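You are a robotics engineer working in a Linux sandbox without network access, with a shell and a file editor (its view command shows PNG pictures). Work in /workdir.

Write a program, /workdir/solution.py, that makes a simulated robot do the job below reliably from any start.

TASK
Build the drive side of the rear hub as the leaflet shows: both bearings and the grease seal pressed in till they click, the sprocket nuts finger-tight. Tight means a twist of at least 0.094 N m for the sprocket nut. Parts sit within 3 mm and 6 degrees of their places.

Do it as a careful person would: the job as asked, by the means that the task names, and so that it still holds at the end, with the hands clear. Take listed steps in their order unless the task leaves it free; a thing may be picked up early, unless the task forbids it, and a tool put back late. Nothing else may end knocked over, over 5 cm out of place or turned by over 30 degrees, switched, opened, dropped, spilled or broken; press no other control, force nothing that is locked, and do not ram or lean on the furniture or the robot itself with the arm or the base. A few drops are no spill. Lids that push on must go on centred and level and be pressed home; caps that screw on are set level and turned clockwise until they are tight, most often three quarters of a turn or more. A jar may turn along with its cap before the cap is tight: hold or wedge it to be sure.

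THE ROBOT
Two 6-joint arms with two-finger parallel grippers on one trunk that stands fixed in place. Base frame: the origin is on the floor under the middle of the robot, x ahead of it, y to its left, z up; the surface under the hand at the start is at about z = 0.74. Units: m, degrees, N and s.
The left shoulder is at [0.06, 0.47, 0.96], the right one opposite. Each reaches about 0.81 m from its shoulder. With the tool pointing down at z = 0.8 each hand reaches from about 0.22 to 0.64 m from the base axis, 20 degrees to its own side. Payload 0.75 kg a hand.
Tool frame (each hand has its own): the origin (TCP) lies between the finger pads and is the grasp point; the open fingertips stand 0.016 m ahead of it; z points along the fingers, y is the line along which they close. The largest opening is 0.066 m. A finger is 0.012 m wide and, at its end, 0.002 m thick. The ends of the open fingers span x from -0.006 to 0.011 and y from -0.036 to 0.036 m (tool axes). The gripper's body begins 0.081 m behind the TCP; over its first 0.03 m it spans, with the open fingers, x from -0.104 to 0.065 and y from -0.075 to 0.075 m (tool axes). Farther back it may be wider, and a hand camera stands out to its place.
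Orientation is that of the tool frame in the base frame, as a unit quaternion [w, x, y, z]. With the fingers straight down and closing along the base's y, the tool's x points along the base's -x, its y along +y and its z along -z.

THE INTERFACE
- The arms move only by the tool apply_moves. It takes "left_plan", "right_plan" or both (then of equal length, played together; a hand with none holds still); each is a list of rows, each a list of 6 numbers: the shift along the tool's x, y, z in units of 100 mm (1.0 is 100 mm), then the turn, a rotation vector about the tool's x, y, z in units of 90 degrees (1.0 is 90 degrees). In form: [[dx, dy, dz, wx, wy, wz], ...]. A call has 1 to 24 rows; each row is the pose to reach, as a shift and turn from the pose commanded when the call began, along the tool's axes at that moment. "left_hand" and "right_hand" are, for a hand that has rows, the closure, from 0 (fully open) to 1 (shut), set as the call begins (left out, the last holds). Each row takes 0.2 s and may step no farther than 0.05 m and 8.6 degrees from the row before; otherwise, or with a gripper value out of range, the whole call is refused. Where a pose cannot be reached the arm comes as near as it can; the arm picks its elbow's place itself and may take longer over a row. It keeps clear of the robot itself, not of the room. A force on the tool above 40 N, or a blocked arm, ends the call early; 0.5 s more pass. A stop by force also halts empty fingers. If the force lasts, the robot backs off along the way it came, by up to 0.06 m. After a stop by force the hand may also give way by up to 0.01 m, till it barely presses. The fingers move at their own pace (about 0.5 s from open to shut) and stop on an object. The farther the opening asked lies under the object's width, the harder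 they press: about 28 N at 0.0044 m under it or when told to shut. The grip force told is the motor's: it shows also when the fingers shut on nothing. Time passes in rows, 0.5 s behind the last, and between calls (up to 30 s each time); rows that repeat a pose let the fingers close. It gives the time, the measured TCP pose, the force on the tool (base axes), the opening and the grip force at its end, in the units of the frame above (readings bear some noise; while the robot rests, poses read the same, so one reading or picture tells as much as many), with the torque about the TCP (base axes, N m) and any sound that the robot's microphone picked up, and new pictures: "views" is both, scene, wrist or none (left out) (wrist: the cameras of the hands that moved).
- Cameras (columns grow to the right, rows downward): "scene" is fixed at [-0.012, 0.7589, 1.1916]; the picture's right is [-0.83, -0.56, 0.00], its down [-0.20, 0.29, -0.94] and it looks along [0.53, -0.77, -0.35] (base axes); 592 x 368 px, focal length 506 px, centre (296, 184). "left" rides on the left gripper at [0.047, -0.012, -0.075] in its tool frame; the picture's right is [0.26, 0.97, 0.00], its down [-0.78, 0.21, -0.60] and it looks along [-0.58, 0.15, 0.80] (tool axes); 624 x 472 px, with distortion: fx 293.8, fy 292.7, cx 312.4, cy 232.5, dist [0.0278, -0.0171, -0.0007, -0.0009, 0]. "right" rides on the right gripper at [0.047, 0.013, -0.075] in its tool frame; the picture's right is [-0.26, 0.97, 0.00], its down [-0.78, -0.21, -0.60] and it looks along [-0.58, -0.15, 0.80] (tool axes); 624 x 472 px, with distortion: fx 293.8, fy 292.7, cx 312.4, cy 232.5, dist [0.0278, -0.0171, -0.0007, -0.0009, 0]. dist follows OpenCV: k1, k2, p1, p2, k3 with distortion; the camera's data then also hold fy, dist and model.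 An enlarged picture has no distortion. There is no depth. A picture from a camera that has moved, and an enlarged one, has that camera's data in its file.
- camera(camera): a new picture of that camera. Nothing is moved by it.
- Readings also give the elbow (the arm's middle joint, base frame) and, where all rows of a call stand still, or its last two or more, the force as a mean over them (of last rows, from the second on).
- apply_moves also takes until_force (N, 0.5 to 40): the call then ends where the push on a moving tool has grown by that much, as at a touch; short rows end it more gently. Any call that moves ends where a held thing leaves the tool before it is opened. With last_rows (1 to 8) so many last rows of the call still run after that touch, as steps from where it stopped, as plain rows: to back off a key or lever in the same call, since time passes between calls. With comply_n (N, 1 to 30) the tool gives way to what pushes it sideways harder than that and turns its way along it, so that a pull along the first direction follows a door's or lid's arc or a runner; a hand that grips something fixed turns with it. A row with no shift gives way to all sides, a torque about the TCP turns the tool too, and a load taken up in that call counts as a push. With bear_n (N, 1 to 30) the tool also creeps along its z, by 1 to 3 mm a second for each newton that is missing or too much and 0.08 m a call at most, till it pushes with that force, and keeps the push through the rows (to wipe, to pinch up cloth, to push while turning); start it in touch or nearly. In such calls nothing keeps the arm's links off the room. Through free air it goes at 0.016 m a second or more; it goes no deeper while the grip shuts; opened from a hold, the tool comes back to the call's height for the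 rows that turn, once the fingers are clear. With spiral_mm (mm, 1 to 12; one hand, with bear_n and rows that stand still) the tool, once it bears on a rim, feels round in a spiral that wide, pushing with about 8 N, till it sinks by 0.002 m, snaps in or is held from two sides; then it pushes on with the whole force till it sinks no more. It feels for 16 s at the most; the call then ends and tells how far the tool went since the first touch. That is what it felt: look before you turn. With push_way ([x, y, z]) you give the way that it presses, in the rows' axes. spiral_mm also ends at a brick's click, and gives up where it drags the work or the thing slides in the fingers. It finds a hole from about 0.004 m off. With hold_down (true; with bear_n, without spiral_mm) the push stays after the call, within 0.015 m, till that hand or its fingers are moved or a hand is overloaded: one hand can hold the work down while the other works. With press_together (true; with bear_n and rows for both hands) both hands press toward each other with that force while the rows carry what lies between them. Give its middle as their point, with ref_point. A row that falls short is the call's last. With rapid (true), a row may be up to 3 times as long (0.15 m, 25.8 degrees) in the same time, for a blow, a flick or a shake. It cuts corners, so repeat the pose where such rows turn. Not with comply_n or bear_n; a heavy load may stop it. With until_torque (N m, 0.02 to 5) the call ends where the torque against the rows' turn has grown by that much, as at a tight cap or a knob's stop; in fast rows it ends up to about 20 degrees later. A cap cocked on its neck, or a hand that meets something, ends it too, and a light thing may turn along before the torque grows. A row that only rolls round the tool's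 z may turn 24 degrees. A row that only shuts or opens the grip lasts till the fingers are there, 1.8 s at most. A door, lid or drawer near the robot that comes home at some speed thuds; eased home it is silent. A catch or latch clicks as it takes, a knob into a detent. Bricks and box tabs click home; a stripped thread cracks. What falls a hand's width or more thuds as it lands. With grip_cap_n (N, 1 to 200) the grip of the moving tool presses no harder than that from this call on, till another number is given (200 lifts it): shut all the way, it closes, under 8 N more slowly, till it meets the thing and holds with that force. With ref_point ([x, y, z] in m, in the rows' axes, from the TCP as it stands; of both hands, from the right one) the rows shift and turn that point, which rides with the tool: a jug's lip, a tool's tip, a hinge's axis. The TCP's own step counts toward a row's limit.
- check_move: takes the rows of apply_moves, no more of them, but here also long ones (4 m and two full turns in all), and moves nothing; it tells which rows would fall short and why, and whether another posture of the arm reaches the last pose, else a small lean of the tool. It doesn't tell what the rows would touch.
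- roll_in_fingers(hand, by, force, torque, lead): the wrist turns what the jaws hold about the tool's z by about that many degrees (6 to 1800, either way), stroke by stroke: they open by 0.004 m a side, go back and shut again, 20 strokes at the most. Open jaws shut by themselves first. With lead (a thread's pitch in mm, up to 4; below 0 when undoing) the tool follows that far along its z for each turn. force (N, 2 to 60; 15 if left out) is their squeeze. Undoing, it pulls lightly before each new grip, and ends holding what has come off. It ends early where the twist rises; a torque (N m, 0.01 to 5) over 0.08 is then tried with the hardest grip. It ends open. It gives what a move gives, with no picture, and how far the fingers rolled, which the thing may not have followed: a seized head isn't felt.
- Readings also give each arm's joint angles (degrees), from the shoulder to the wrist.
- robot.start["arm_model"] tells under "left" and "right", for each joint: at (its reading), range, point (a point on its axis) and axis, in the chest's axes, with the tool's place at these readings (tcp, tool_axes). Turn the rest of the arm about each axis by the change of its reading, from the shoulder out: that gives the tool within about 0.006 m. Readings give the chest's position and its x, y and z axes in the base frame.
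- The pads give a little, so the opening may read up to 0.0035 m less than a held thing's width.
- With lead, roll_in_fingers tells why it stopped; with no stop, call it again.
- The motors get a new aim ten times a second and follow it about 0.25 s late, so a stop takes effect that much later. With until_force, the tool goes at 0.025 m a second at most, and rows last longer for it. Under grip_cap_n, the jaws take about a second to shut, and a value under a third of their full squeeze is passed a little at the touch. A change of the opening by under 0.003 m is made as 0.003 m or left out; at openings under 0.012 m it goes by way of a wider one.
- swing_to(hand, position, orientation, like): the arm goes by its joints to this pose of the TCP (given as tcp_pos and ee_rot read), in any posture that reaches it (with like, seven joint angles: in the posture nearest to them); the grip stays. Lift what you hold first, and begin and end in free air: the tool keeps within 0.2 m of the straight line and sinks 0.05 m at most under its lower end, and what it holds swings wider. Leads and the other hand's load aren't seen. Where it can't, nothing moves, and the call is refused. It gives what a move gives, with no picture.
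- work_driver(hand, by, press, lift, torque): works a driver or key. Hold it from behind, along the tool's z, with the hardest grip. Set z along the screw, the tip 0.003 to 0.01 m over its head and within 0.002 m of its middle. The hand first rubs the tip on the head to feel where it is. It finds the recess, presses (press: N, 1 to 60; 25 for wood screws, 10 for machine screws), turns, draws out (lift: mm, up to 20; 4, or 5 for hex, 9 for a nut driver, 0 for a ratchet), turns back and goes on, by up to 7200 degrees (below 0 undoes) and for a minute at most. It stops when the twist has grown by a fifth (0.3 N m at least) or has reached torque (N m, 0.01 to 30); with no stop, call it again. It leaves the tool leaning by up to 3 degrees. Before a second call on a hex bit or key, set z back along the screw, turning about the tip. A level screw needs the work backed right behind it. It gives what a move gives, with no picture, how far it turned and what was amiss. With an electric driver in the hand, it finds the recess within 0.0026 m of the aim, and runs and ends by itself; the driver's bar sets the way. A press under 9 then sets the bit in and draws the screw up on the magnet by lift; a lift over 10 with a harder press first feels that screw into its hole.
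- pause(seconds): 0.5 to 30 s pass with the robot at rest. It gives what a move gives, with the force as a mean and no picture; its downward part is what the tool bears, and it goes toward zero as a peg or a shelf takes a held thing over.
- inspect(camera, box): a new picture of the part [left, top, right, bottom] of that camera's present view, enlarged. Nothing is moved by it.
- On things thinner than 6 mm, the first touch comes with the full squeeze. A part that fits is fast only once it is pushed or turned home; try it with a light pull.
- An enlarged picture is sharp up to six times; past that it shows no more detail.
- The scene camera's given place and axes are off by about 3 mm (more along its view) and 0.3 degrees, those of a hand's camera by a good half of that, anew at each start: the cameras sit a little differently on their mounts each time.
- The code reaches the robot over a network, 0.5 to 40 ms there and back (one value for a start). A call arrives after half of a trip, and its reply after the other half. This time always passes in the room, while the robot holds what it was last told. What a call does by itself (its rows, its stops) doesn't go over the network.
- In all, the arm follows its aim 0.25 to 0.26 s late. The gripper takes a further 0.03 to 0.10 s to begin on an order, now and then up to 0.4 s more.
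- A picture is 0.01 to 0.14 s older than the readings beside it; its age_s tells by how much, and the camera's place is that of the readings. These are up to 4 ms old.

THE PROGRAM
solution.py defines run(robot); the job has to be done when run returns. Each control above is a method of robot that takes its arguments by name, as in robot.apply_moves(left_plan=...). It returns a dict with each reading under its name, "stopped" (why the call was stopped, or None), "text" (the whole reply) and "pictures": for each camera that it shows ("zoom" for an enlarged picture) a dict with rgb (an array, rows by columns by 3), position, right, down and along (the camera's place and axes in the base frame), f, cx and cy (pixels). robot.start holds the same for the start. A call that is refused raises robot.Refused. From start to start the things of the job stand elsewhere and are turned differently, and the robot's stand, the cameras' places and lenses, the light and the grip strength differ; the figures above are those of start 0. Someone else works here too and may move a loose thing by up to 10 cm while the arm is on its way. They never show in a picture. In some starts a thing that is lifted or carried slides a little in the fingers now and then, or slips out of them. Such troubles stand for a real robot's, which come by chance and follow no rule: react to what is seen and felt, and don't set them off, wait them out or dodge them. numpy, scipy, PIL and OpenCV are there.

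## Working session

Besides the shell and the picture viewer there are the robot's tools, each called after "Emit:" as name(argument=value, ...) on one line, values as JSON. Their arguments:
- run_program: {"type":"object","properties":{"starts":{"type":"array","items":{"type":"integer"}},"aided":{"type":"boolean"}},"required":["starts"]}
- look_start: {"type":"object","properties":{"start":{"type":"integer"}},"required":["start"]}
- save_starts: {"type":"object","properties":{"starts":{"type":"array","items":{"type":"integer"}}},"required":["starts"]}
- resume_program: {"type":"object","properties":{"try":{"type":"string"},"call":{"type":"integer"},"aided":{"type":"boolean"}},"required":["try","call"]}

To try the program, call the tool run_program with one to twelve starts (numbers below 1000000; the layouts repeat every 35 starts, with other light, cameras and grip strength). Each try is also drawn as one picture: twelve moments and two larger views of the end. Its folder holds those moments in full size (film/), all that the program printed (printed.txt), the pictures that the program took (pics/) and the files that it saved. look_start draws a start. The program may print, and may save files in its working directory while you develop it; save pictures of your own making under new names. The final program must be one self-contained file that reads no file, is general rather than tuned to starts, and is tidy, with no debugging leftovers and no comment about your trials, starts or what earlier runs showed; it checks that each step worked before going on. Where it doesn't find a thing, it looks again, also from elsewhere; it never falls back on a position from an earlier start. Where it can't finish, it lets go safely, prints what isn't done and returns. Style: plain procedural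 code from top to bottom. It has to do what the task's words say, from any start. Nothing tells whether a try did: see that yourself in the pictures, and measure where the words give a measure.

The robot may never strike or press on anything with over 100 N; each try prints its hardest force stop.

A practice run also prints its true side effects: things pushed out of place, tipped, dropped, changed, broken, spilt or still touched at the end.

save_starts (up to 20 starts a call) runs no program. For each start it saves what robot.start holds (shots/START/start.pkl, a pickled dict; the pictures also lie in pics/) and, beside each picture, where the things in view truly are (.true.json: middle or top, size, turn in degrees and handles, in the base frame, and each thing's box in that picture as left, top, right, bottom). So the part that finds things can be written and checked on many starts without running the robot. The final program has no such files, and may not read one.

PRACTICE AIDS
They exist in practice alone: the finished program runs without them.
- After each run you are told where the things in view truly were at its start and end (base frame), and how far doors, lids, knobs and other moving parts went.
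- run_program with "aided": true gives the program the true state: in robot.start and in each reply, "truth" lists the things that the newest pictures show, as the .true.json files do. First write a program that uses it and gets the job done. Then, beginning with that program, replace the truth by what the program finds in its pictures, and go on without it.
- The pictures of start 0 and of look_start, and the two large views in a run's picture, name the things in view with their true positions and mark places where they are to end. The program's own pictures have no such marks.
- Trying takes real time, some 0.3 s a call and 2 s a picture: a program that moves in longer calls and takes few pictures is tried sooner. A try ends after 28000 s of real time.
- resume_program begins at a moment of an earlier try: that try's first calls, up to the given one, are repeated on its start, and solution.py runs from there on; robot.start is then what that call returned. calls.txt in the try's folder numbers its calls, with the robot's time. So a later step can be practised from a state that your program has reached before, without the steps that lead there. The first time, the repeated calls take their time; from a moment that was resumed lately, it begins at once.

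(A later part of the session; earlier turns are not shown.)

```bash
cd /workdir; cat src/90_job.py src/85_nuts.py; cd dev; export OMP_NUM_THREADS=1; python3 lint.py | grep -v "unused local\| in top"; cat smoke.py
```

```text
# ---------------------------------------------------------------- the job, as the leaflet shows it

def seat_of(kind, base, height, over, entry, drop, twist=7.0, proud=2.5, press=None, loose=0.0, enters=True):
    """Heights are in mm over the tray: of the part's foot at its place, of what it passes over on its way there, and
    of the entry at which it starts to fit closely. It is let go up to `drop` above its place, and already at the entry
    if it is centred within `loose`; some parts can't enter at all while they are held."""
    return SimpleNamespace(kind=kind, base=base, height=height * MM, over=over * MM, entry=entry * MM, drop=drop * MM,
                           twist=twist * DEG, proud=proud * MM, press=press, loose=loose * MM, enters=enters)


CARRIER_HEIGHT = 68.8
SEATS = ([seat_of("tube", "hub", 26.5, 129, 129, 36, proud=6),
          seat_of("hub bearing", "hub", 74, 129, 129, 14, proud=3, press=27 * MM)]
         + [seat_of("rubber", "hub", 61, 84, 84, 16, twist=2)] * 4
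         + [seat_of("O-ring", "hub", 80, 129, 88, 8, twist=0, proud=0.4, loose=1.2),
            seat_of("sleeve", "hub", 86, 129, 129, 4),
            seat_of("carrier", "hub", CARRIER_HEIGHT, 129, 81, 2, twist=2),
            seat_of("carrier bearing", "carrier", 88.5, 129, 107.5, 21, proud=3, press=24 * MM),
            seat_of("seal", "carrier", 100.5, 129, 107.5, 9, proud=3, press=32 * MM, loose=0.6, enters=False),
            seat_of("collar", "hub", 100.5, 129, 129, 8),
            seat_of("sprocket", "carrier", 90.4, 129, 110.5, 22, loose=0.6, enters=False)]
         + [seat_of("nut", "carrier", 96.4 + THREAD / MM, 108.8, 108.8, 2)] * 4)


def base_of(seat):
    return next(thing for thing in cell.things if thing.kind == seat.base and thing.placed)


def places_for(seat):
    """The free places for a part, in the frame of its base."""
    base = base_of(seat)
    height = seat.height - (CARRIER_HEIGHT * MM if seat.base == "carrier" else 0.0)
    radius = {"rubber": 44 * MM, "nut": 50 * MM}.get(seat.kind, 0.0)
    count = 4 if radius else 2 if seat.kind == "sprocket" else 1
    places = [pose_of(radius * heading(k * 90 * DEG) + UP * height, spin(2, k * 90 * DEG)) for k in range(count)]
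    if seat.kind == "nut":
        places = [place @ pose_of(rotation=spin(2, yaw * DEG)) for place in places for yaw in range(0, 60, 15)]
    taken = [thing.pose[:2, 3] for thing in cell.things if thing.placed and thing.kind == seat.kind]
    return [place for place in places if all(np.hypot(*((base.pose @ place)[:2, 3] - at)) > 15 * MM for at in taken)]


def goals_for(thing, seat):
    """The sites at which a part may be let go. A rubber may go in outer side up, which brings its pocket in reach."""
    base, goals = base_of(seat), []
    for place in places_for(seat):
        for roll, rise in ((0, 0), (8, 15), (15, 19), (22, 23), (29, 28), (35, 31)) if seat.kind == "rubber" else ((0, 0),):
            edge = np.array([14 * MM, 0, 0])
            pose = base.pose @ place @ pose_of(edge + UP * rise * MM, spin(1, -roll * DEG)) @ pose_of(-edge)
            climb = seat.over + 20 * MM - pose[2, 3]
            goals.append(site_of(thing, pose, 6 * MM if roll else seat.drop, roll / 8, place, climb))
    return goals


def way_for(thing, seat, by_tray):
    """The moves that bring a part to its seat, if need be by way of the tray, and their cost. A rubber that has
    fallen over is first set on its edge, from where it drops back."""
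    goals, falls = goals_for(thing, seat), falls_of(thing) if by_tray else ()
    if thing.kind == "rubber" and len(falls) > 1:
        goals, falls = tray_sites(thing, falls[-2] - 38), falls[-1:]
    relays = [site for fall in falls for site in tray_sites(thing, fall)]
    return cheapest_way(thing, site_of(thing, thing.pose), goals, relays)


def loose_parts(seat):
    return [thing for thing in cell.things if thing.kind == seat.kind and not thing.placed]


def room_maker(thing, seat, limit):
    """A small part that lies where a large one could be regripped at a cost under a limit, and the move that takes it
    elsewhere; or None."""
    known = cell.things
    small = [other for other in known if not other.placed and other.kind not in (*CIRCLES, "driver")]

    def gap(other, site):
        return np.hypot(*(middle_of(other.kind, other.pose) - site.pose[:3, 3])[:2]) - (
            KINDS[thing.kind].radius + KINDS[other.kind].reach)

    cell.things = [other for other in known if not any(other is each for each in small)]
    relays = tray_sites(thing, 0)
    for site in relays:
        site.cost += sum(gap(other, site) < 8 * MM for other in small)
    moves, cost = cheapest_way(thing, site_of(thing, thing.pose), goals_for(thing, seat), relays)
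    cell.things = known
    if cost >= limit or len(moves) < 2:
        return None
    for other in sorted(small, key=lambda each: gap(each, moves[0][3])):
        if gap(other, moves[0][3]) < 20 * MM:
            cell.things = known + [SimpleNamespace(kind=thing.kind, pose=moves[0][3].pose, placed=False)]
            sites = tray_sites(other, falls_of(other)[-1])
            cell.things = known
            sites = [site for site in sites if gap(SimpleNamespace(kind=other.kind, pose=site.pose), moves[0][3]) > 25 * MM]
            away = cheapest_way(other, site_of(other, other.pose), sites, [])[0] if sites else []
            if away:
                return other, away[0]
    return None


def next_move(seat):
    """The loose part to take for a seat and the move to make with it, which is None if no grip will do."""
    for by_tray in (False, True):
        ways = [(*way_for(thing, seat, by_tray), thing) for thing in loose_parts(seat)]
        moves, cost, thing = min(ways, key=lambda way: way[1])
        if cost < REGRIP + 4:
            break
    maker = room_maker(thing, seat, cost - 4) if thing.kind in CIRCLES and cost > 20 else None
    return maker or (thing, moves[0] if moves else None)


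def move_part(thing, seat, move):
    """Make a move with a part. Returns its place if it was let go at its seat."""
    kind, base = KINDS[thing.kind], base_of(seat)
    side, number, here, there = move
    arm, before, after = cell.arms[side], here.cost[side, :, number].argmin(), there.cost[side, :, number].argmin()
    goal, grasp = there.pose @ kind.turns[after], kind.grips[number]
    print('==', thing.kind, arm.hand, np.round(thing.pose[:3, 3] / MM), 't', round(angle_between(thing.pose[:3, 2], UP) / DEG), '->', np.round(goal[:3, 3] / MM), 't', round(angle_between(there.pose[:3, 2], UP) / DEG), 'cost', round(here.cost[side, before, number], 1), round(there.cost[side, after, number], 1), 'tilt', round(angle_between((thing.pose @ kind.turns[before] @ grasp)[:3, 2], -UP) / DEG), round(angle_between((goal @ grasp)[:3, 2], -UP) / DEG), 'w', kind.widths[number] / MM, 'rise', round(there.rise[side, after, number] / MM))  #D
    thing.pose = thing.pose @ kind.turns[before]
    pick = thing.pose @ grasp
    if not pick_up(arm, thing, grasp, kind.widths[number]):
        print('   PICK FAILED', round(arm.gap / MM, 1), bool(arm.held))  #D
        cell.failures.append(pick)
    elif there.place is None:
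        put_on_tray(arm, goal @ grasp)
    elif set_down(arm, base, inverse(base.pose) @ goal, seat, there.rise[side, after, number] - 1.5 * MM):
        return there.place
    else:
        print('   SET DOWN FAILED', round(arm.gap / MM, 1))  #D
        cell.failures.append(goal @ grasp)
    return None


def free_part(thing, seat):
    """Deal with a part that no proper grip reaches. Returns its place if it lies at its seat; if not, it is taken
    anyhow, or drawn into the open where that can't be done or has failed."""
    for place in places_for(seat):
        off = middle_of(thing.kind, thing.pose) - middle_of(thing.kind, base_of(seat).pose @ place)
        if np.hypot(*off[:2]) < 6 * MM and look_down_on(arm_for(thing.pose[:3, 3]), thing.pose[:3, 3], 0.17):
            return place
    tried = sum(np.linalg.norm(failed[:3, 3] - middle_of(thing.kind, thing.pose)) < 40 * MM for failed in cell.failures)
    fetch = plan_fetch(thing)
    pull = plan_drag(thing) if fetch is None or tried % 2 else None
    print('== free', thing.kind, np.round(middle_of(thing.kind, thing.pose) / MM), fetch and (fetch[0].hand, fetch[3:]), pull and (pull[0].hand, np.round(pull[3], 1), np.round(joints_for(pull[0].true, pull[1]) / DEG)))  #D
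    if pull:
        cell.failures.append(pull[1])
        drag(thing, *pull)
    elif fetch:
        cell.failures.append(thing.pose @ fetch[2] @ pose_of((0, fetch[4], 0)))
        pick_up(*fetch, rough=True)
    return None


def fit_part(seat):
    """Bring a part to its seat and make it fast there. Tells whether that was seen to have worked."""
    base = base_of(seat)
    for _ in range(16):
        if not loose_parts(seat):
            search_again([seat.kind], [np.zeros(3)])
        if not loose_parts(seat):
            break
        thing, move = next_move(seat)
        place = move_part(thing, seat, move) if move else free_part(thing, seat)
        arm = next((arm for arm in cell.arms if not arm.parked), cell.arms[0])
        if arm.held:
            put_away(arm)
        if place is None:
            find_again(thing)
        elif push_home(arm, thing, base, place, seat):
            thing.placed, thing.pose = True, thing.pose if seat.kind == "carrier" else base.pose @ place
            return seat.kind != "nut" or any(screw_down(thing, base, place[:3, 3] - UP * THREAD) for _ in range(4))
        else:  #D
            print('   NOT HOME')  #D
    return False


def take_stock():
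    """Find the hub with both arms, learn their errors from it, and find the parts. Tells whether the hub showed."""
    for arm in cell.arms:
        park(arm)
    for arm in cell.arms:
        if not (find_hub(arm) and calibrate(arm) or find_hub(arm) and calibrate(arm)):
            return False
    search(CIRCLES, [np.array([-0.03, y, 0]) for y in (-0.23, 0.23)], 1)
    search(KINDS, PATCHES, 1)
    search_again(KINDS, [np.zeros(3)])
    return True


def run(robot):
    set_up(robot)
    prepare_grips()
    left = list(SEATS)
    try:
        if take_stock():
            while left and fit_part(left[0]):
                left.pop(0)
    except (robot.Refused, ValueError, IndexError, cv2.error) as trouble:
        print("Stopped by:", trouble)
        import traceback; traceback.print_exc(file=__import__('sys').stdout)  #D
    for arm in cell.arms:
        if arm.held:
            put_away(arm)
        if not arm.parked:
            park(arm)
    print("Not done: " + ", ".join(seat.kind for seat in left) if left else "The drive side of the hub is built.")


# ---------------------------------------------------------------- turning nuts
# The studs lie too far off for an upright tool, so the hand leans, and swings about the stud stroke by stroke.

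FACE = 60 * DEG
NUT_OPENING = 21 * MM
PITCH = 1.25 * MM
THREAD = 7.7 * MM
TIGHT = 0.094
# Kinds of stroke: its length and the bank of the jaws, in degrees, and how much worse it is than the first.
STROKES = [(60, 0, 0), (52, 0, 0.7), (44, 0, 1.5), (44, -6, 4), (44, 6, 4), (44, -10, 5), (44, 10, 5)]


def plan_strokes(nut, foot):
    """The best arm and grip for turning a nut that ends with its foot at a point, and the bearings of the jaws at the
    two ends of a stroke. Shut jaws set a nut square to them, so any stroke of well over half a face will do."""
    level, _, costs = map(np.array, zip(*pinches(13, (3, 4.5), (5.5,), tilts=range(0, 67, 3))))
    balls, bodies, best, plan = hand_cloud(NUT_OPENING), obstacles(nut), np.inf, None
    for (span, bank, toll), arm in itertools.product(STROKES, cell.arms):
        if toll >= best:
            break
        grips = pose_of(UP * 6 * MM, turn([bank * DEG, 0, 0])) @ pose_of(-UP * 6 * MM) @ level
        bearings = (np.arange(0, 360, 4)[:, None] - np.linspace(0, span, 9)) * DEG
        ways = np.array([[pose_of(foot, spin(2, bearing)) for bearing in stroke] for stroke in bearings])
        tools = (ways @ grips[:, None, None]).reshape(-1, 9, 4, 4)
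        cost = toll + np.repeat(4 * costs, len(ways)) + posture_cost(arm, tools[:, ::4], 13 * MM).max(1)
        sights = foot + np.linspace(0.1, 0.9, 17)[:, None, None] * ((tools[:, 4] @ arm.mount)[:, :3, 3] - foot)
        cost += 3 * ((np.hypot(sights[..., 0], sights[..., 1]) < 20 * MM) & (sights[..., 2] < 125 * MM)).any(0)
        for k in np.argsort(cost):
            if cost[k] >= best:
                break
            joints = joints_for(arm.true, tools[k])
            if joint_margin(joints).min() > 3 * DEG and np.abs(np.diff(joints, axis=0)).max() < 0.5 * span * DEG:
                room = room_for(arm, joints, balls, bodies, 2 * MM).min()
                if room > -3 * MM and cost[k] + 2 - room / MM < best:
                    best, plan = cost[k] + 2 - room / MM, (arm, grips[k // len(ways)], *bearings[k % len(ways), [0, -1]])
    return plan


def see_nut(arm, nut, base, stud):
    """Measure how a nut stands on its stud, and from that how the carrier has turned. Tells whether it is there."""
    foot, along = carry(base.pose, stud), unit(np.cross(UP, carry(base.pose, stud)))
    view = look(arm, foot + UP * 8 * MM, 22 * MM)
    firm = firmness(np.array([1.5, 1.5, 3]) * MM, np.array([1, 1, 10]) * DEG)
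    for play in (0, 3.5, -3.5):
        poses = [pose_of(foot + (UP * rise + along * play) * MM, spin(2, yaw * DEG))
                 for rise in (0, 3, 6, 9) for yaw in range(0, 60, 15)]
        found = best_fit(view, KINDS["nut"].solids, poses, lambda _: firm, obstacles(nut), view.focal[0] * 0.025)
        print('   nut', round(found.share, 2), np.round((found.pose[:3, 3] - foot) / MM, 1), round(bearing_of(found.pose[:3, 0]) / DEG % 60), round(wrapped(bearing_of(found.pose[:3, 3]), 90 * DEG) / DEG, 1))  #D
        if found.share > 0.6:
            turn_base(base, (found.pose[:3, 3] - foot) @ along / (50 * MM))
            nut.pose = found.pose
            return True
    return False


def screw_down(nut, base, stud):
    """Turn a nut down its stud until the shut jaws slip round it. Tells whether it ended low and tight."""
    plan = plan_strokes(nut, carry(base.pose, stud))
    if plan is None:
        return False
    arm, grasp, first, last = plan
    sprocket = next(thing for thing in cell.things if thing.kind == "sprocket")
    anchor, at = inverse(grasp)[:3, 3], (first + last) / 2
    print('== screw', arm.hand, np.round(nut.pose[:2, 3] / MM), round(first / DEG % 360), round((first - last) / DEG), 'tilt', round(angle_between(grasp[:3, 2], -UP) / DEG), 'bank', round(grasp[2, 1] / DEG), 'toe', round(carry(grasp, TOES)[:, 2].min() / MM, 1))  #D

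    def astray():
        """The way from the nut to where it is with the carrier in the middle of its play."""
        proper = 50 * MM * heading(round(bearing_of(nut.pose[:3, 3]) / (90 * DEG)) * 90 * DEG)
        return (base.pose[:3, 3] + proper - nut.pose[:3, 3]) * [1, 1, 0]

    def tool_for(bearing, rise=0.0):
        return pose_of(nut.pose[:3, 3] + astray().clip(-0.8 * MM, 0.8 * MM) + UP * rise, spin(2, bearing)) @ grasp

    def height():
        return nut.pose[2, 3] - carry(base.pose, stud)[2]

    def past_square(bearing):
        return wrapped(bearing_of(nut.pose[:3, 0]) - bearing, FACE)

    def swing(end, gap, push=0.0):
        nonlocal at
        bearings, at = np.linspace(at, end, 1 + math.ceil(abs(end - at) / (7.6 * DEG))), end
        follow(arm, [within_reach(arm, tool_for(bearing)) for bearing in bearings], gap > 0,
               bearing_load(arm, anchor, push), **open_to(arm, gap))

    def stroke(start, end):
        swing(start, NUT_OPENING)
        settle(arm, tool_for(start), anchor, 1.6 * MM, 1.4 * MM, tries=3)
        swing(end, 0.0, 1.5 * (height() > 6 * MM))
        nut.pose = shifted(nut.pose, -UP * np.clip(height(), 0, PITCH * FACE / (2 * math.pi)))

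    def seen():
        swing((first + last) / 2, NUT_OPENING)
        return see_nut(arm, nut, base, stud)

    def holds_fast():
        """A tight nut stays behind the jaws, and winds up the hand's joint, which springs back as they open."""
        end = min(np.arange(last, first - 8 * DEG, DEG), key=lambda end: abs(past_square(end) - 18 * DEG))
        stroke(min(first, end + 18 * DEG), end)
        before, wound, gripped = bearing_of(nut.pose[:3, 0]), arm.joints[5], arm.gap > 11 * MM
        w0, g0 = arm.wrench[5], arm.gap  #D
        grip(arm, NUT_OPENING)
        twist = (arm.joints[5] - wound) * STIFFNESS[5] / -grasp[2, 2]
        print('   twist', round(twist, 2), round(w0 - arm.wrench[5], 2), round(past_square(end) / DEG), round(g0 / MM, 1))  #D
        return seen() and gripped and abs(past_square(before)) < 6 * DEG and twist > TIGHT

    def draw_to_middle():
        square = np.clip(at + past_square(at), last, first)
        stroke(square, square)
        settle(arm, shifted(tool_for(square), 0.7 * astray()), anchor, 0.6 * MM, 2 * MM, tries=5)
        grip(arm, NUT_OPENING)
        print('   centre')  #D

    take_turn(arm)
    travel(arm, within_reach(arm, tool_for(at, 30 * MM)), **open_to(arm, WIDEST))
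    register(arm, sprocket, carry(base.pose, stud))
    if not see_nut(arm, nut, base, stud):
        cell.failures.append(tool_for(at))
        return False
    grip(arm, NUT_OPENING)
    slide(arm, tool_for(at), pace=5 * MM)
    tight, idle = False, 0
    while idle < 6 and not tight:
        start, before = min(first, last + 5 * DEG + past_square(last + 5 * DEG) % FACE), height()
        for _ in range(math.ceil(np.clip(height() / PITCH + 0.2, 0.3, 0.99) * 2 * math.pi / FACE)):
            stroke(start, last)
            start = first
        if not seen():
            break
        idle += height() > before - 0.4 * PITCH
        tight = height() < 1.2 * MM and holds_fast()
    for _ in range(3):
        if tight and np.linalg.norm(astray()) > 1.5 * MM:
            draw_to_middle()
            seen()
    slide(arm, tool_for(at, 45 * MM), pace=7 * MM)
    grip(arm, WIDEST)
    cell.failures += [] if tight else [tool_for(first), tool_for(last)]
    return tight
unused globals []
2498 lines; [746, 1338, 1368, 1539, 1910]
"""runs solution.py against a dummy robot that never moves, to catch slips of the pen"""
import sys,pickle,os,importlib.util,glob
os.makedirs('/tmp/smoke',exist_ok=True); os.chdir('/tmp/smoke')
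S=pickle.load(open(sorted(glob.glob('/workdir/shots/*/start.pkl'))[0],'rb'))
class Enough(BaseException): pass
class R:
    class Refused(Exception): pass
    start=S; n=0
    def __getattr__(s,k):
        def f(**a):
            s.n+=1
            if s.n>14: raise Enough
            r=dict(S); r['text']='time_s: 1'; r['stopped']='left force' if s.n==3 else None; r['pictures']=dict(S['pictures'],zoom=S['pictures']['left']); return r
        return f
sp=importlib.util.spec_from_file_location('s','/workdir/solution.py'); m=importlib.util.module_from_spec(sp); sp.loader.exec_module(m)
try: m.run(R())
except Enough: print('smoke ok')
if os.path.exists('log.txt'): print(open('log.txt').read()[-800:])
```

```bash
cd /workdir; cat src/80_handling.py
```

```text
# ---------------------------------------------------------------- picking up and setting down

def hover_over(arm, tool, balls, heights):
    """Joint readings for the lowest clear pose above a pose of the tool."""
    joints = np.array([within_reach(arm, shifted(tool, way_up(tool) * height)) for height in heights])
    room = room_for(arm, joints, balls, obstacles(arm.held), 8 * MM)
    return joints[room.argmax()]


def see_resting(arm, thing):
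    """Measure from close by where a part lies. Tells whether it is still there."""
    kind, middle = KINDS[thing.kind], middle_of(thing.kind, thing.pose)
    view = look(arm, middle, kind.reach + 9 * MM)
    tilt = 1 if abs(thing.pose[2, 2]) > 0.99 else 3
    firm = firmness(np.array([3, 3, 2]) * MM, np.array([tilt, tilt, 5]) * DEG, pivot=middle - thing.pose[:3, 3])
    found = None
    for nearer in np.outer([0, 6, -6, 12], unit(view.pose[:3, 3] - middle)) * MM:
        if found is None or found.share < 0.75:
            other = fit(view, kind.solids, shifted(thing.pose, nearer), firm, obstacles(thing), view.focal[0] * 0.04,
                        (10, 6, 4, 3))
            found = other if found is None or other.share > found.share + 0.1 else found
    if found.share > 0.5:
        sunk = UP * (middle - middle_of(thing.kind, found.pose))[2]
        thing.pose, arm.true.shoulder = shifted(found.pose, sunk), arm.true.shoulder + sunk
    return found.share > 0.5


def holds(arm):
    return arm.gap > max(arm.width - 9 * MM, 1.5 * MM)


def see_held(arm):
    """Measure how the part lies in the hand, in which it may have swung. Tells whether it is still there. The O-ring
    rolls between the pads instead, and as easily back, so its roll is left out."""
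    if not holds(arm):
        return False
    name, kind = arm.held.kind, KINDS[arm.held.kind]
    view = look(arm, middle_of(name, tool_of(arm) @ arm.grasp), kind.reach + (11 if name == "O-ring" else 5) * MM)
    pinch, best, squash = TIP - UP * 4 * MM, None, np.eye(4)
    axis, doubts, enough = ([0.6, 0, 0], [6, 5, 2], 0.88) if name == "O-ring" else ([0, 1, 0], [1.5, 5, 1.5], 0.72)
    if name == "seal":
        squash[:3, :3] -= (arm.width - arm.gap) / (2 * kind.radius) * np.outer(arm.grasp[1, :3], arm.grasp[1, :3])

    def swung(grasp, angle):
        return pose_of(pinch, turn(angle * np.array(axis))) @ pose_of(-pinch) @ grasp

    for swing in np.array([0, 10, -10, 22, -22, 36, -36]) * DEG:
        pose = view.tool @ swung(arm.grasp, swing)
        firm = firmness(np.array([2, 0.5, 2]) * MM, np.array(doubts) * DEG, view.tool[:3, :3],
                        carry(view.tool, pinch) - pose[:3, 3])
        found = fit(view, kind.solids, pose @ squash, firm, search=view.focal[0] * 0.035, reaches=(12, 7, 4, 3))
        best = found if best is None or found.share > best.share + 0.03 else best
        if best.share > enough:
            break
    if best.share > 0.55:
        grasp = inverse(view.tool) @ best.pose @ np.linalg.inv(squash)
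        arm.grasp = swung(grasp, step_between(grasp, arm.grasp)[3] / axis[0]) if axis[0] else grasp
    return best.share > 0.55


def way_in(arm, thing, tool, opening):
    """The line along which open jaws come down to a part: the steepest, unless a slanting one has more room."""
    ways = unit(way_up(tool) + np.outer([0, 0.5, -0.5, 1.2, -1.2], np.cross(way_up(tool), tool[:3, 1])))
    paths = np.array([[shifted(tool, way * distance * MM) for distance in (8, 12, 18, 24)] for way in ways])
    joints = joints_for(arm.true, paths)
    return ways[np.argmax([room_for(arm, path, hand_cloud(opening), obstacles(thing), 5 * MM).min()
                           - (joint_margin(path).min() < 0) for path in joints])]


def approach(arm, thing, grasp):
    """Bring the open hand over a pose in a part's frame and measure where the part is. Tells whether it is there."""
    take_turn(arm)
    goal = hover_over(arm, thing.pose @ grasp, hand_cloud(WIDEST), np.array([35, 50, 70, 90, 120]) * MM)
    return travel(arm, goal, **open_to(arm, WIDEST)) and see_resting(arm, thing)


def pick_up(arm, thing, grasp, width, aside=0.0, rough=False):
    """Take a part and lift it. The hand may come down so far aside that one finger sweeps the part to its middle. In a
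    rough grip the part may turn, and then be narrower."""
    offset, opening = pose_of((0, aside, 0)), width + SLACK + 2 * abs(aside)
    if not approach(arm, thing, grasp @ offset):
        return False
    tool, bumps = thing.pose @ grasp @ offset, cell.bumps
    way = way_in(arm, thing, tool, opening)
    grip(arm, opening)
    slide(arm, shifted(tool, way * 24 * MM))
    for distance, pace, along in ((12, 6, 4), (0, 5, 0.8)):
        if cell.bumps == bumps:
            slide(arm, shifted(tool, (way * distance + UP) * MM), pace=pace * MM)
        if cell.bumps == bumps:
            settle(arm, shifted(tool, way * distance * MM), aside=1.2 * MM, along=along * MM)
    if cell.bumps == bumps and thing.kind == "O-ring":
        slide(arm, tool @ pose_of(UP * 4.5 * MM), pace=2 * MM, free=False)
    if cell.bumps == bumps and thing.kind == "sprocket" and carry(grasp, TOES)[:, 2].min() > 0:
        slide(arm, shifted(tool, -UP * 2.5 * MM), pace=1.5 * MM, free=False)
    if cell.bumps == bumps:
        grip(arm, 0, {"O-ring": 9, "seal": 7}.get(thing.kind, 200))
    arm.width = min(width, arm.gap + 2 * MM) if rough else width
    if not holds(arm) or arm.gap > width + 3 * MM:
        grip(arm, opening)
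        slide(arm, shifted(tool, way * 40 * MM), pace=8 * MM)
        return False
    arm.held, arm.grasp = thing, inverse(tool_of(arm)) @ thing.pose
    arm.grasp[1, 3], thing.taken_at, cell.mishaps, cell.clicks = inverse(grasp)[1, 3], tool, [], 0
    if way_out(thing).any():
        slide(arm, shifted(tool_of(arm), way_out(thing) + UP * 0.5 * MM), pace=4 * MM, free=False)
    slide(arm, shifted(tool_of(arm), UP * 30 * MM), pace=8 * MM)
    return see_held(arm)


def turn_base(base, angle):
    """Note that a body has turned about the spindle. The carrier, the sprocket and its nuts turn as one."""
    for thing in cell.things:
        if thing is base or thing.placed and {thing.kind, base.kind} <= {"carrier", "sprocket", "nut"}:
            thing.pose = pose_of(rotation=spin(2, angle)) @ thing.pose


def register(arm, base, point):
    """Shift the arm's frame so that a point of a body on the spindle is where it is known to be, and note how
    that body is turned."""
    kind = KINDS[base.kind]
    view = look(arm, carry(base.pose, UP * 0.6 * kind.height), 80 * MM)
    if arm.held:
        arm.held.pose = view.tool @ arm.grasp
    firm = firmness(3 * MM, np.array([0.3, 0.3, 1.5]) * DEG, pivot=point - base.pose[:3, 3])
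    found = fit(view, kind.solids, base.pose, firm, obstacles(base), search=view.focal[0] * 0.035, reaches=(7, 4, 3))
    if found.share > 0.5:
        spot = carry(inverse(base.pose), point)
        turn_base(base, turn_vector(found.pose[:3, :3] @ base.pose[:3, :3].T)[2])
        arm.true.shoulder = arm.true.shoulder + carry(base.pose, spot) - carry(found.pose, spot)
    return found.share > 0.5


def bearing_load(arm, point, force):
    """The joint torques that press a point of the hand straight down."""
    return -force * jacobian(arm.true, arm.joints, carry(tool_of(arm), point))[2]


def set_down(arm, base, place, seat, release):
    """Lower the held part toward its place on a base, work it in past the seat's entry with a twist, and let go
    `release` above that place. Tells whether it has left the hand there."""
    thing = arm.held
    foot = carry(inverse(place), np.r_[middle_of(thing.kind, place)[:2], carry(place, KINDS[thing.kind].skin)[:, 2].min()])

    def spot():
        return carry(base.pose @ place, foot)

    def tool_for(rise, twist=0.0):
        at = spot() + UP * rise + lead
        return pose_of(at, spin(2, twist)) @ pose_of(-spot()) @ base.pose @ place @ inverse(arm.grasp)

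    def off_now():
        return carry(tool_of(arm) @ arm.grasp, foot) - spot()

    def hover(rise, aside, along):
        settle(arm, tool_for(rise), carry(arm.grasp, foot), aside, along, 1.4 * aside / KINDS[thing.kind].radius)

    def work_down(rise, rows, force):
        rises = np.linspace(off_now()[2], rise, rows + 1)[1:]
        twists = seat.twist * np.sin(np.arange(1, rows + 1) * 60 * DEG)
        follow(arm, [within_reach(arm, tool_for(*row)) for row in zip(rises, twists)], free=False,
               load=bearing_load(arm, carry(arm.grasp, foot), force))

    def fits_in_hand():
        """Whether the part, as it now lies in the hand, can still be brought to its seat."""
        joints = joints_for(arm.true, tool_for(entry if seat.loose else entry - 0.6 * depth))[None]
        return joint_margin(joints)[0] > -1 * DEG and room_for(arm, joints, hand_cloud(arm.gap), obstacles(thing))[0] > -3 * MM

    over, entry, lead = seat.over - spot()[2], seat.entry - spot()[2], np.zeros(3)
    depth = min(entry - release, 6 * MM)
    if not travel(arm, within_reach(arm, tool_for(over + 16 * MM))) or not holds(arm):
        return False
    hover(max(off_now()[2], over + 8 * MM), 1.5 * MM, 4 * MM)
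    if not holds(arm):
        return False
    for attempt in range(8):
        register(arm, base, spot() + UP * entry)
        if not see_held(arm) or not fits_in_hand():
            break
        if off_now()[2] > entry + 20 * MM:
            hover(over + 6 * MM, 1 * MM, 3 * MM)
            slide(arm, tool_for(entry + 8 * MM), pace=5 * MM)
            register(arm, base, spot() + UP * entry)
        hover(entry + 2.3 * MM, 0.5 * MM, 1.3 * MM)
        slide(arm, tool_for(entry - 1.2 * MM), pace=1.5 * MM, free=False)
        landed = off_now()
        lead = 0.7 * lead - 0.4 * landed * [1, 1, 0] if attempt % 2 else lead
        for force in (1.0, 2.5):
            if seat.enters and off_now()[2] > entry - 0.7 * depth:
                work_down(max(min(off_now()[2], entry) - 1 * MM, entry - depth), 12, force)
        see_held(arm)
        print('   in', np.round((landed - UP * entry) / MM, 1), np.round((off_now() - UP * entry) / MM, 1), round(depth / MM, 1))  #D
        entered = seat.enters and off_now()[2] < entry - 0.6 * depth
        if holds(arm) and (entered or np.hypot(*off_now()[:2]) < seat.loose * (1 + 0.18 * attempt)):
            lead = np.zeros(3)
            for force in (0.0, 2.0):
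                if seat.enters and off_now()[2] > release + 3 * MM:
                    work_down(release + 1 * MM, 6 * math.ceil((off_now()[2] - release) / (14 * MM)), force)
            print('   rise', round(off_now()[2] / MM, 1), round(release / MM, 1))  #D
            let_go(arm, base.pose @ place)
            return True
        slide(arm, tool_for(entry + 6 * MM), pace=4 * MM, free=False)
    cell.mishaps.append(spot())
    slide(arm, shifted(tool_of(arm), UP * max(0.0, over + 15 * MM - off_now()[2])), pace=6 * MM, free=False)
    if not holds(arm):
        let_go(arm, base.pose @ place)
    return arm.held is None


def on_ground(arm, tool):
    """A pose of the tool, lowered until the held part or the hand touches what is under it."""
    balls = moving_balls(arm)
    points = carry(tool, balls[:, :3])
    return shifted(tool, -UP * (points[:, 2] - balls[:, 3] - ground_under(points)).min())


def put_on_tray(arm, tool):
    """Set the held part down on the tray from about this pose of the tool, or if the arm can't get there, where it is."""
    if not travel(arm, within_reach(arm, shifted(on_ground(arm, tool), UP * 25 * MM))):
        tool = tool_of(arm)
    if holds(arm):
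        see_held(arm)
        tool = on_ground(arm, tool)
        slide(arm, shifted(tool, UP * 8 * MM), pace=6 * MM)
        settle(arm, shifted(tool, UP * 6 * MM), aside=2 * MM, along=2 * MM)
        slide(arm, shifted(tool, -UP * 2 * MM), pace=2 * MM, free=False)
        follow(arm, [arm.joints], free=False)
    let_go(arm, tool_of(arm) @ arm.grasp, way_up(tool))


def put_away(arm):
    """Set the held part down on a free spot, tilted as it is now or as it was taken."""
    thing = arm.held
    if not holds(arm):
        cell.mishaps.append(carry(tool_of(arm), TIP))
        return let_go(arm, thing.taken_at @ arm.grasp)
    spots, yaws = free_spots(thing, 8), spin(2, np.arange(0, 360, 20) * DEG)
    for held in (tool_of(arm), thing.taken_at):
        held = shifted(held, -middle_of(thing.kind, held @ arm.grasp))
        tools = np.array([shifted(on_ground(arm, pose_of(spot, yaw) @ held), UP * 6 * MM) for spot in spots for yaw in yaws])
        cost = posture_cost(arm, tools, arm.width)
        goal = first_clear(arm, joints_for(arm.true, tools)[cost < 9], cost[cost < 9], 4 * MM)
        if goal is not None:
            return put_on_tray(arm, tool_of(arm, goal))
    return put_on_tray(arm, thing.taken_at)


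def plan_fetch(thing):
    """A rough grip, as pick_up takes it, on a part that none of its proper grips reaches; or None."""
    points, grips = carry(thing.pose, KINDS[thing.kind].skin), []
    frame = inverse(thing.pose) @ pose_of(np.r_[middle_of(thing.kind, thing.pose)[:2], points[:, 2].min()])
    toes = [toe for toe in (2, 6, 11, 15) if toe == 2 or toe * MM < 0.55 * np.ptp(points[:, 2])]
    for across in range(0, 360, 6):
        rough = pinches(np.ptp(points @ heading(across * DEG)) / MM, toes, (3,), across=across,
                        tilts=range(0, 55, 4), frame=frame)
        grips += [(grasp, width, aside, cost + 50 * abs(aside)) for grasp, width, cost in rough
                  for aside in np.array([0, -10, 10, -20, 20]) * MM if width + SLACK + 2 * abs(aside) <= WIDEST]
    if not grips:
        return None
    grasps, widths, asides, tolls = map(np.array, zip(*grips))
    tools = thing.pose @ grasps
    tools[:, :3, 3] += tools[:, :3, 1] * asides[:, None]
    choice = easiest_of(thing, tools, widths + SLACK + 2 * np.abs(asides), tolls, 6000, 4 * MM)
    return choice and (choice[0], thing) + grips[choice[1]][:3]


def let_go(arm, pose, way=UP):
    arm.held.pose, arm.held = pose, None
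    grip(arm, arm.width + SLACK)
    slide(arm, shifted(tool_of(arm), way * 45 * MM), pace=7 * MM)
    grip(arm, WIDEST)


def pointing_at(point, angles):
    """Tool poses, for rows of azimuth, tilt and roll, whose lowest corner is at a point; and those corners."""
    tools = np.tile(np.eye(4), (len(angles), 1, 1))
    tools[:, :3, :3] = spin(2, angles[:, 0]) @ spin(1, math.pi - angles[:, 1]) @ spin(2, angles[:, 2])
    toes = TOES[(tools[:, 2, :3] @ TOES.T).argmin(1)]
    tools[:, :3, 3] = point - np.einsum("nij,nj->ni", tools[:, :3, :3], toes)
    return tools, toes


def plan_press(thing, spots, level, gap):
    """The best arm, tool pose and leading corner for pushing one of some spots down to a level, with the fingertips
    `gap` apart about it, and how far that is."""
    angles = np.array(list(itertools.product(range(0, 360, 10), range(9, 58, 3), (0, 180)))) * DEG
    for spot in spots:
        tools, toes = pointing_at(np.r_[spot[:2], level], angles)
        choice = easiest_of(thing, tools, gap, 4 * np.sin(angles[:, 1]) ** 2, 150)
        if choice:
            return choice[0], tools[choice[1]], toes[choice[1]], spot[2] - level
    return None


def press(base, plan, gap, forces):
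    """Press as planned, harder and harder until something clicks. Returns the arm that did it."""
    arm, tool, toe, proud = plan
    point, clicks = carry(tool, toe), cell.clicks
    take_turn(arm)
    travel(arm, within_reach(arm, shifted(tool, UP * (proud + 40 * MM))), **open_to(arm, WIDEST))
    register(arm, base, point)
    grip(arm, gap)
    near = shifted(tool, UP * (proud + 6 * MM))
    slide(arm, shifted(near, UP * 10 * MM), pace=8 * MM)
    settle(arm, near, toe, aside=0.8 * MM, along=3 * MM)
    slide(arm, shifted(near, -UP * 7 * MM), pace=3 * MM, free=False)
    for force in forces:
        for _ in range(6):
            height = carry(tool_of(arm), toe)[2]
            joints = within_reach(arm, shifted(tool, UP * max(height - point[2] - 0.5 * MM, -1 * MM)))
            went = follow(arm, [joints], free=False, load=bearing_load(arm, toe, force))
            if not went or not point[2] + 1 * MM < carry(tool_of(arm), toe)[2] < height - 1 * MM:
                break
        if cell.clicks > clicks or not went:
            break
    print('   pressed', force, np.round(miss_of(arm, tool, toe) / np.r_[[MM] * 3, [DEG] * 3], 1))  #D
    follow(arm, [arm.joints], free=False)
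    slide(arm, shifted(tool, UP * (proud + 45 * MM)), pace=8 * MM)
    grip(arm, WIDEST)
    return arm


def roomiest_touch(thing, arm, point):
    """The cost, tool pose and leading corner of shut fingertips at a point, sought ever finer where there is room."""
    angles = np.array(list(itertools.product(range(0, 360, 12), range(18, 64, 9), range(0, 360, 30)))) * DEG
    for step in np.array([6, 3, 1.5, 0]) * DEG:
        tools, toes = pointing_at(point, angles)
        costs = posture_cost(arm, tools, 0.0) + np.where(can_spare(arm, tools, 3 * MM), 0, np.inf)
        fair = np.flatnonzero(np.isfinite(costs))
        if not len(fair):
            return np.inf, None, None
        rooms = room_for(arm, joints_for(arm.true, tools[fair]), hand_cloud(0.0), obstacles(thing), 10 * MM, floor=False)
        costs[fair] += 10 - rooms / MM
        angles = (angles[np.argsort(costs)[:12], None] + step * (np.array(list(np.ndindex(3, 3, 3))) - 1)).reshape(-1, 3)
    best = costs[fair].argmin()
    return costs[fair[best]] if rooms[best] > 0 else np.inf, tools[fair[best]], toes[fair[best]]


def plan_drag(thing):
    """The arm, the pose and the leading corner of shut fingertips on top of a part, and the way that leads most into
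    the open; or None."""
    points, ways = carry(thing.pose, KINDS[thing.kind].skin), spin(2, np.arange(0, 360, 20) * DEG)[:, :, 0]
    top = points[points[:, 2] > points[:, 2].max() - 2 * MM].mean(0) - UP * 1 * MM
    cost, tool, toe, arm = min(((*roomiest_touch(thing, arm, top), arm) for arm in cell.arms), key=lambda touch: touch[0])
    costs = []
    for way in ways if np.isfinite(cost) else ():
        shifts = np.outer([8, 16, 24], way) * MM
        tools, clouds = np.array([shifted(tool, shift) for shift in shifts]), points + shifts[:, None]
        rooms = room_for(arm, joints_for(arm.true, tools), hand_cloud(0.0), obstacles(thing), 30 * MM, floor=False)
        free = np.minimum(clearance(clouds, np.zeros(len(points)), obstacles(thing), 3 * MM),
                          (clouds[..., 2] - floor_under(clouds)).min(1))
        costs.append(posture_cost(arm, tools[-1:], 0.0)[0] - 0.3 * rooms.mean() / MM + 10 * (free < -1.5 * MM).sum())
    return (arm, tool, toe, ways[np.argmin(costs)]) if np.isfinite(costs).any() else None


def drag(thing, arm, tool, toe, way):
    """Draw a part along under a fingertip."""
    grasp = inverse(thing.pose) @ tool
    if approach(arm, thing, grasp):
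        tool = thing.pose @ grasp
        grip(arm, 0)
        slide(arm, shifted(tool, UP * 12 * MM), pace=8 * MM)
        settle(arm, shifted(tool, UP * 6 * MM), toe, aside=1 * MM, along=2 * MM)
        shifts = [UP * rise * MM for rise in (4, 2, 0, 0)] + [way * length * MM for length in range(3, 40, 3)]
        follow(arm, [within_reach(arm, shifted(tool, shift)) for shift in shifts], free=False,
               load=bearing_load(arm, toe, 2.5))
        slide(arm, shifted(tool_of(arm), UP * 45 * MM), pace=6 * MM)
        grip(arm, WIDEST)


def see_placed(arm, thing, base, place, seat):
    """Find a part at or over its place. Tells whether it was seen; if it may have slipped, also by its colour."""
    kind, goal = KINDS[thing.kind], base.pose @ place
    register(arm, base, middle_of(thing.kind, goal))
    goal, screens = base.pose @ place, obstacles(thing)
    middle = middle_of(thing.kind, goal)

    def firm_for(pose):
        return firmness(2 * MM, np.array([5, 5, 3]) * DEG, pivot=middle_of(thing.kind, pose) - pose[:3, 3])

    view = look(arm, middle, kind.reach + 12 * MM)
    found = fit(view, kind.solids, goal, firm_for(goal), screens, view.focal[0] * 0.015, (7, 4, 3))
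    if found.share < 0.75:
        highest = seat.entry + kind.height / 2 - middle[2]
        view = look(arm, middle + UP * highest / 2, kind.reach + highest / 2 + 8 * MM)
        leans = [np.zeros(3)] + [heading(k * 45 * DEG) * tilt * DEG for k in range(8) for tilt in (11, 24)]
        yaws = spin(2, np.arange(0, 60 if thing.kind == "nut" else 1, 15) * DEG)
        poses = [pose_of(middle + UP * rise, turn(lean) @ yaw) @ pose_of(-middle) @ goal
                 for rise in np.arange(0, highest + 3 * MM, 4 * MM) for lean in leans for yaw in yaws]
        found = max(found, best_fit(view, kind.solids, poses, firm_for, screens, view.focal[0] * 0.03),
                    key=lambda each: each.share)
    seen = found.share > 0.55 and (not cell.mishaps or has_its_paint(view, thing.kind, found.pose, screens))
    if seen:
        thing.pose = found.pose
    print('   seen' if seen else '   unseen', thing.kind, round(found.share, 2), found.count, np.round(step_between(goal, found.pose) / np.r_[[MM] * 3, [DEG] * 3], 1))  #D
    return seen


def push_home(arm, thing, base, place, seat):
    """Look at a part that was let go, and push down what stands up until it lies in its place. A press fit must
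    also have clicked since the part was taken."""
    kind = KINDS[thing.kind]
    for attempt in range(8):
        if not see_placed(arm, thing, base, place, seat) and not (
                look_down_on(arm, (base.pose @ place)[:3, 3], 0.17) and see_placed(arm, thing, base, place, seat)):
            find_again(thing)
            return False
        goal, middle = base.pose @ place, middle_of(thing.kind, thing.pose)
        spots, level = carry(thing.pose, kind.spots), goal[2, 3] + kind.spots[0, 2]
        aside, top = np.hypot(*(middle - middle_of(thing.kind, goal))[:2]), spots[:, 2].max()
        if top < level + max(seat.proud, 0.4 * attempt * MM) and aside < 2.5 * MM and (cell.clicks or not seat.press):
            return True
        if attempt == 7 or aside > 9 * MM:
            return False
        if seat.press and aside < 2.5 * MM and angle_between(thing.pose[:3, 2], UP) < (4 if attempt % 2 else 7) * DEG:
            plan = plan_press(thing, [np.r_[goal[:2, 3], top]], level, seat.press)
            gap, forces = seat.press, range(8, 29, 4)
        else:
            highest = spots[np.argsort(-spots[:, 2])[:len(spots) // 2]]
            plans = (plan_press(thing, highest, max(level, top - depth * MM), 0.0) for depth in (30, 8, 4, 2))
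            plan = next((plan for plan in plans if plan), None)
            gap, forces = 0.0, (4, 7 + 2 * attempt)
        if plan is None:
            return top < level + seat.proud + 1.5 * MM and aside < 2.5 * MM and not seat.press
        arm = press(base, plan, gap, forces)
```

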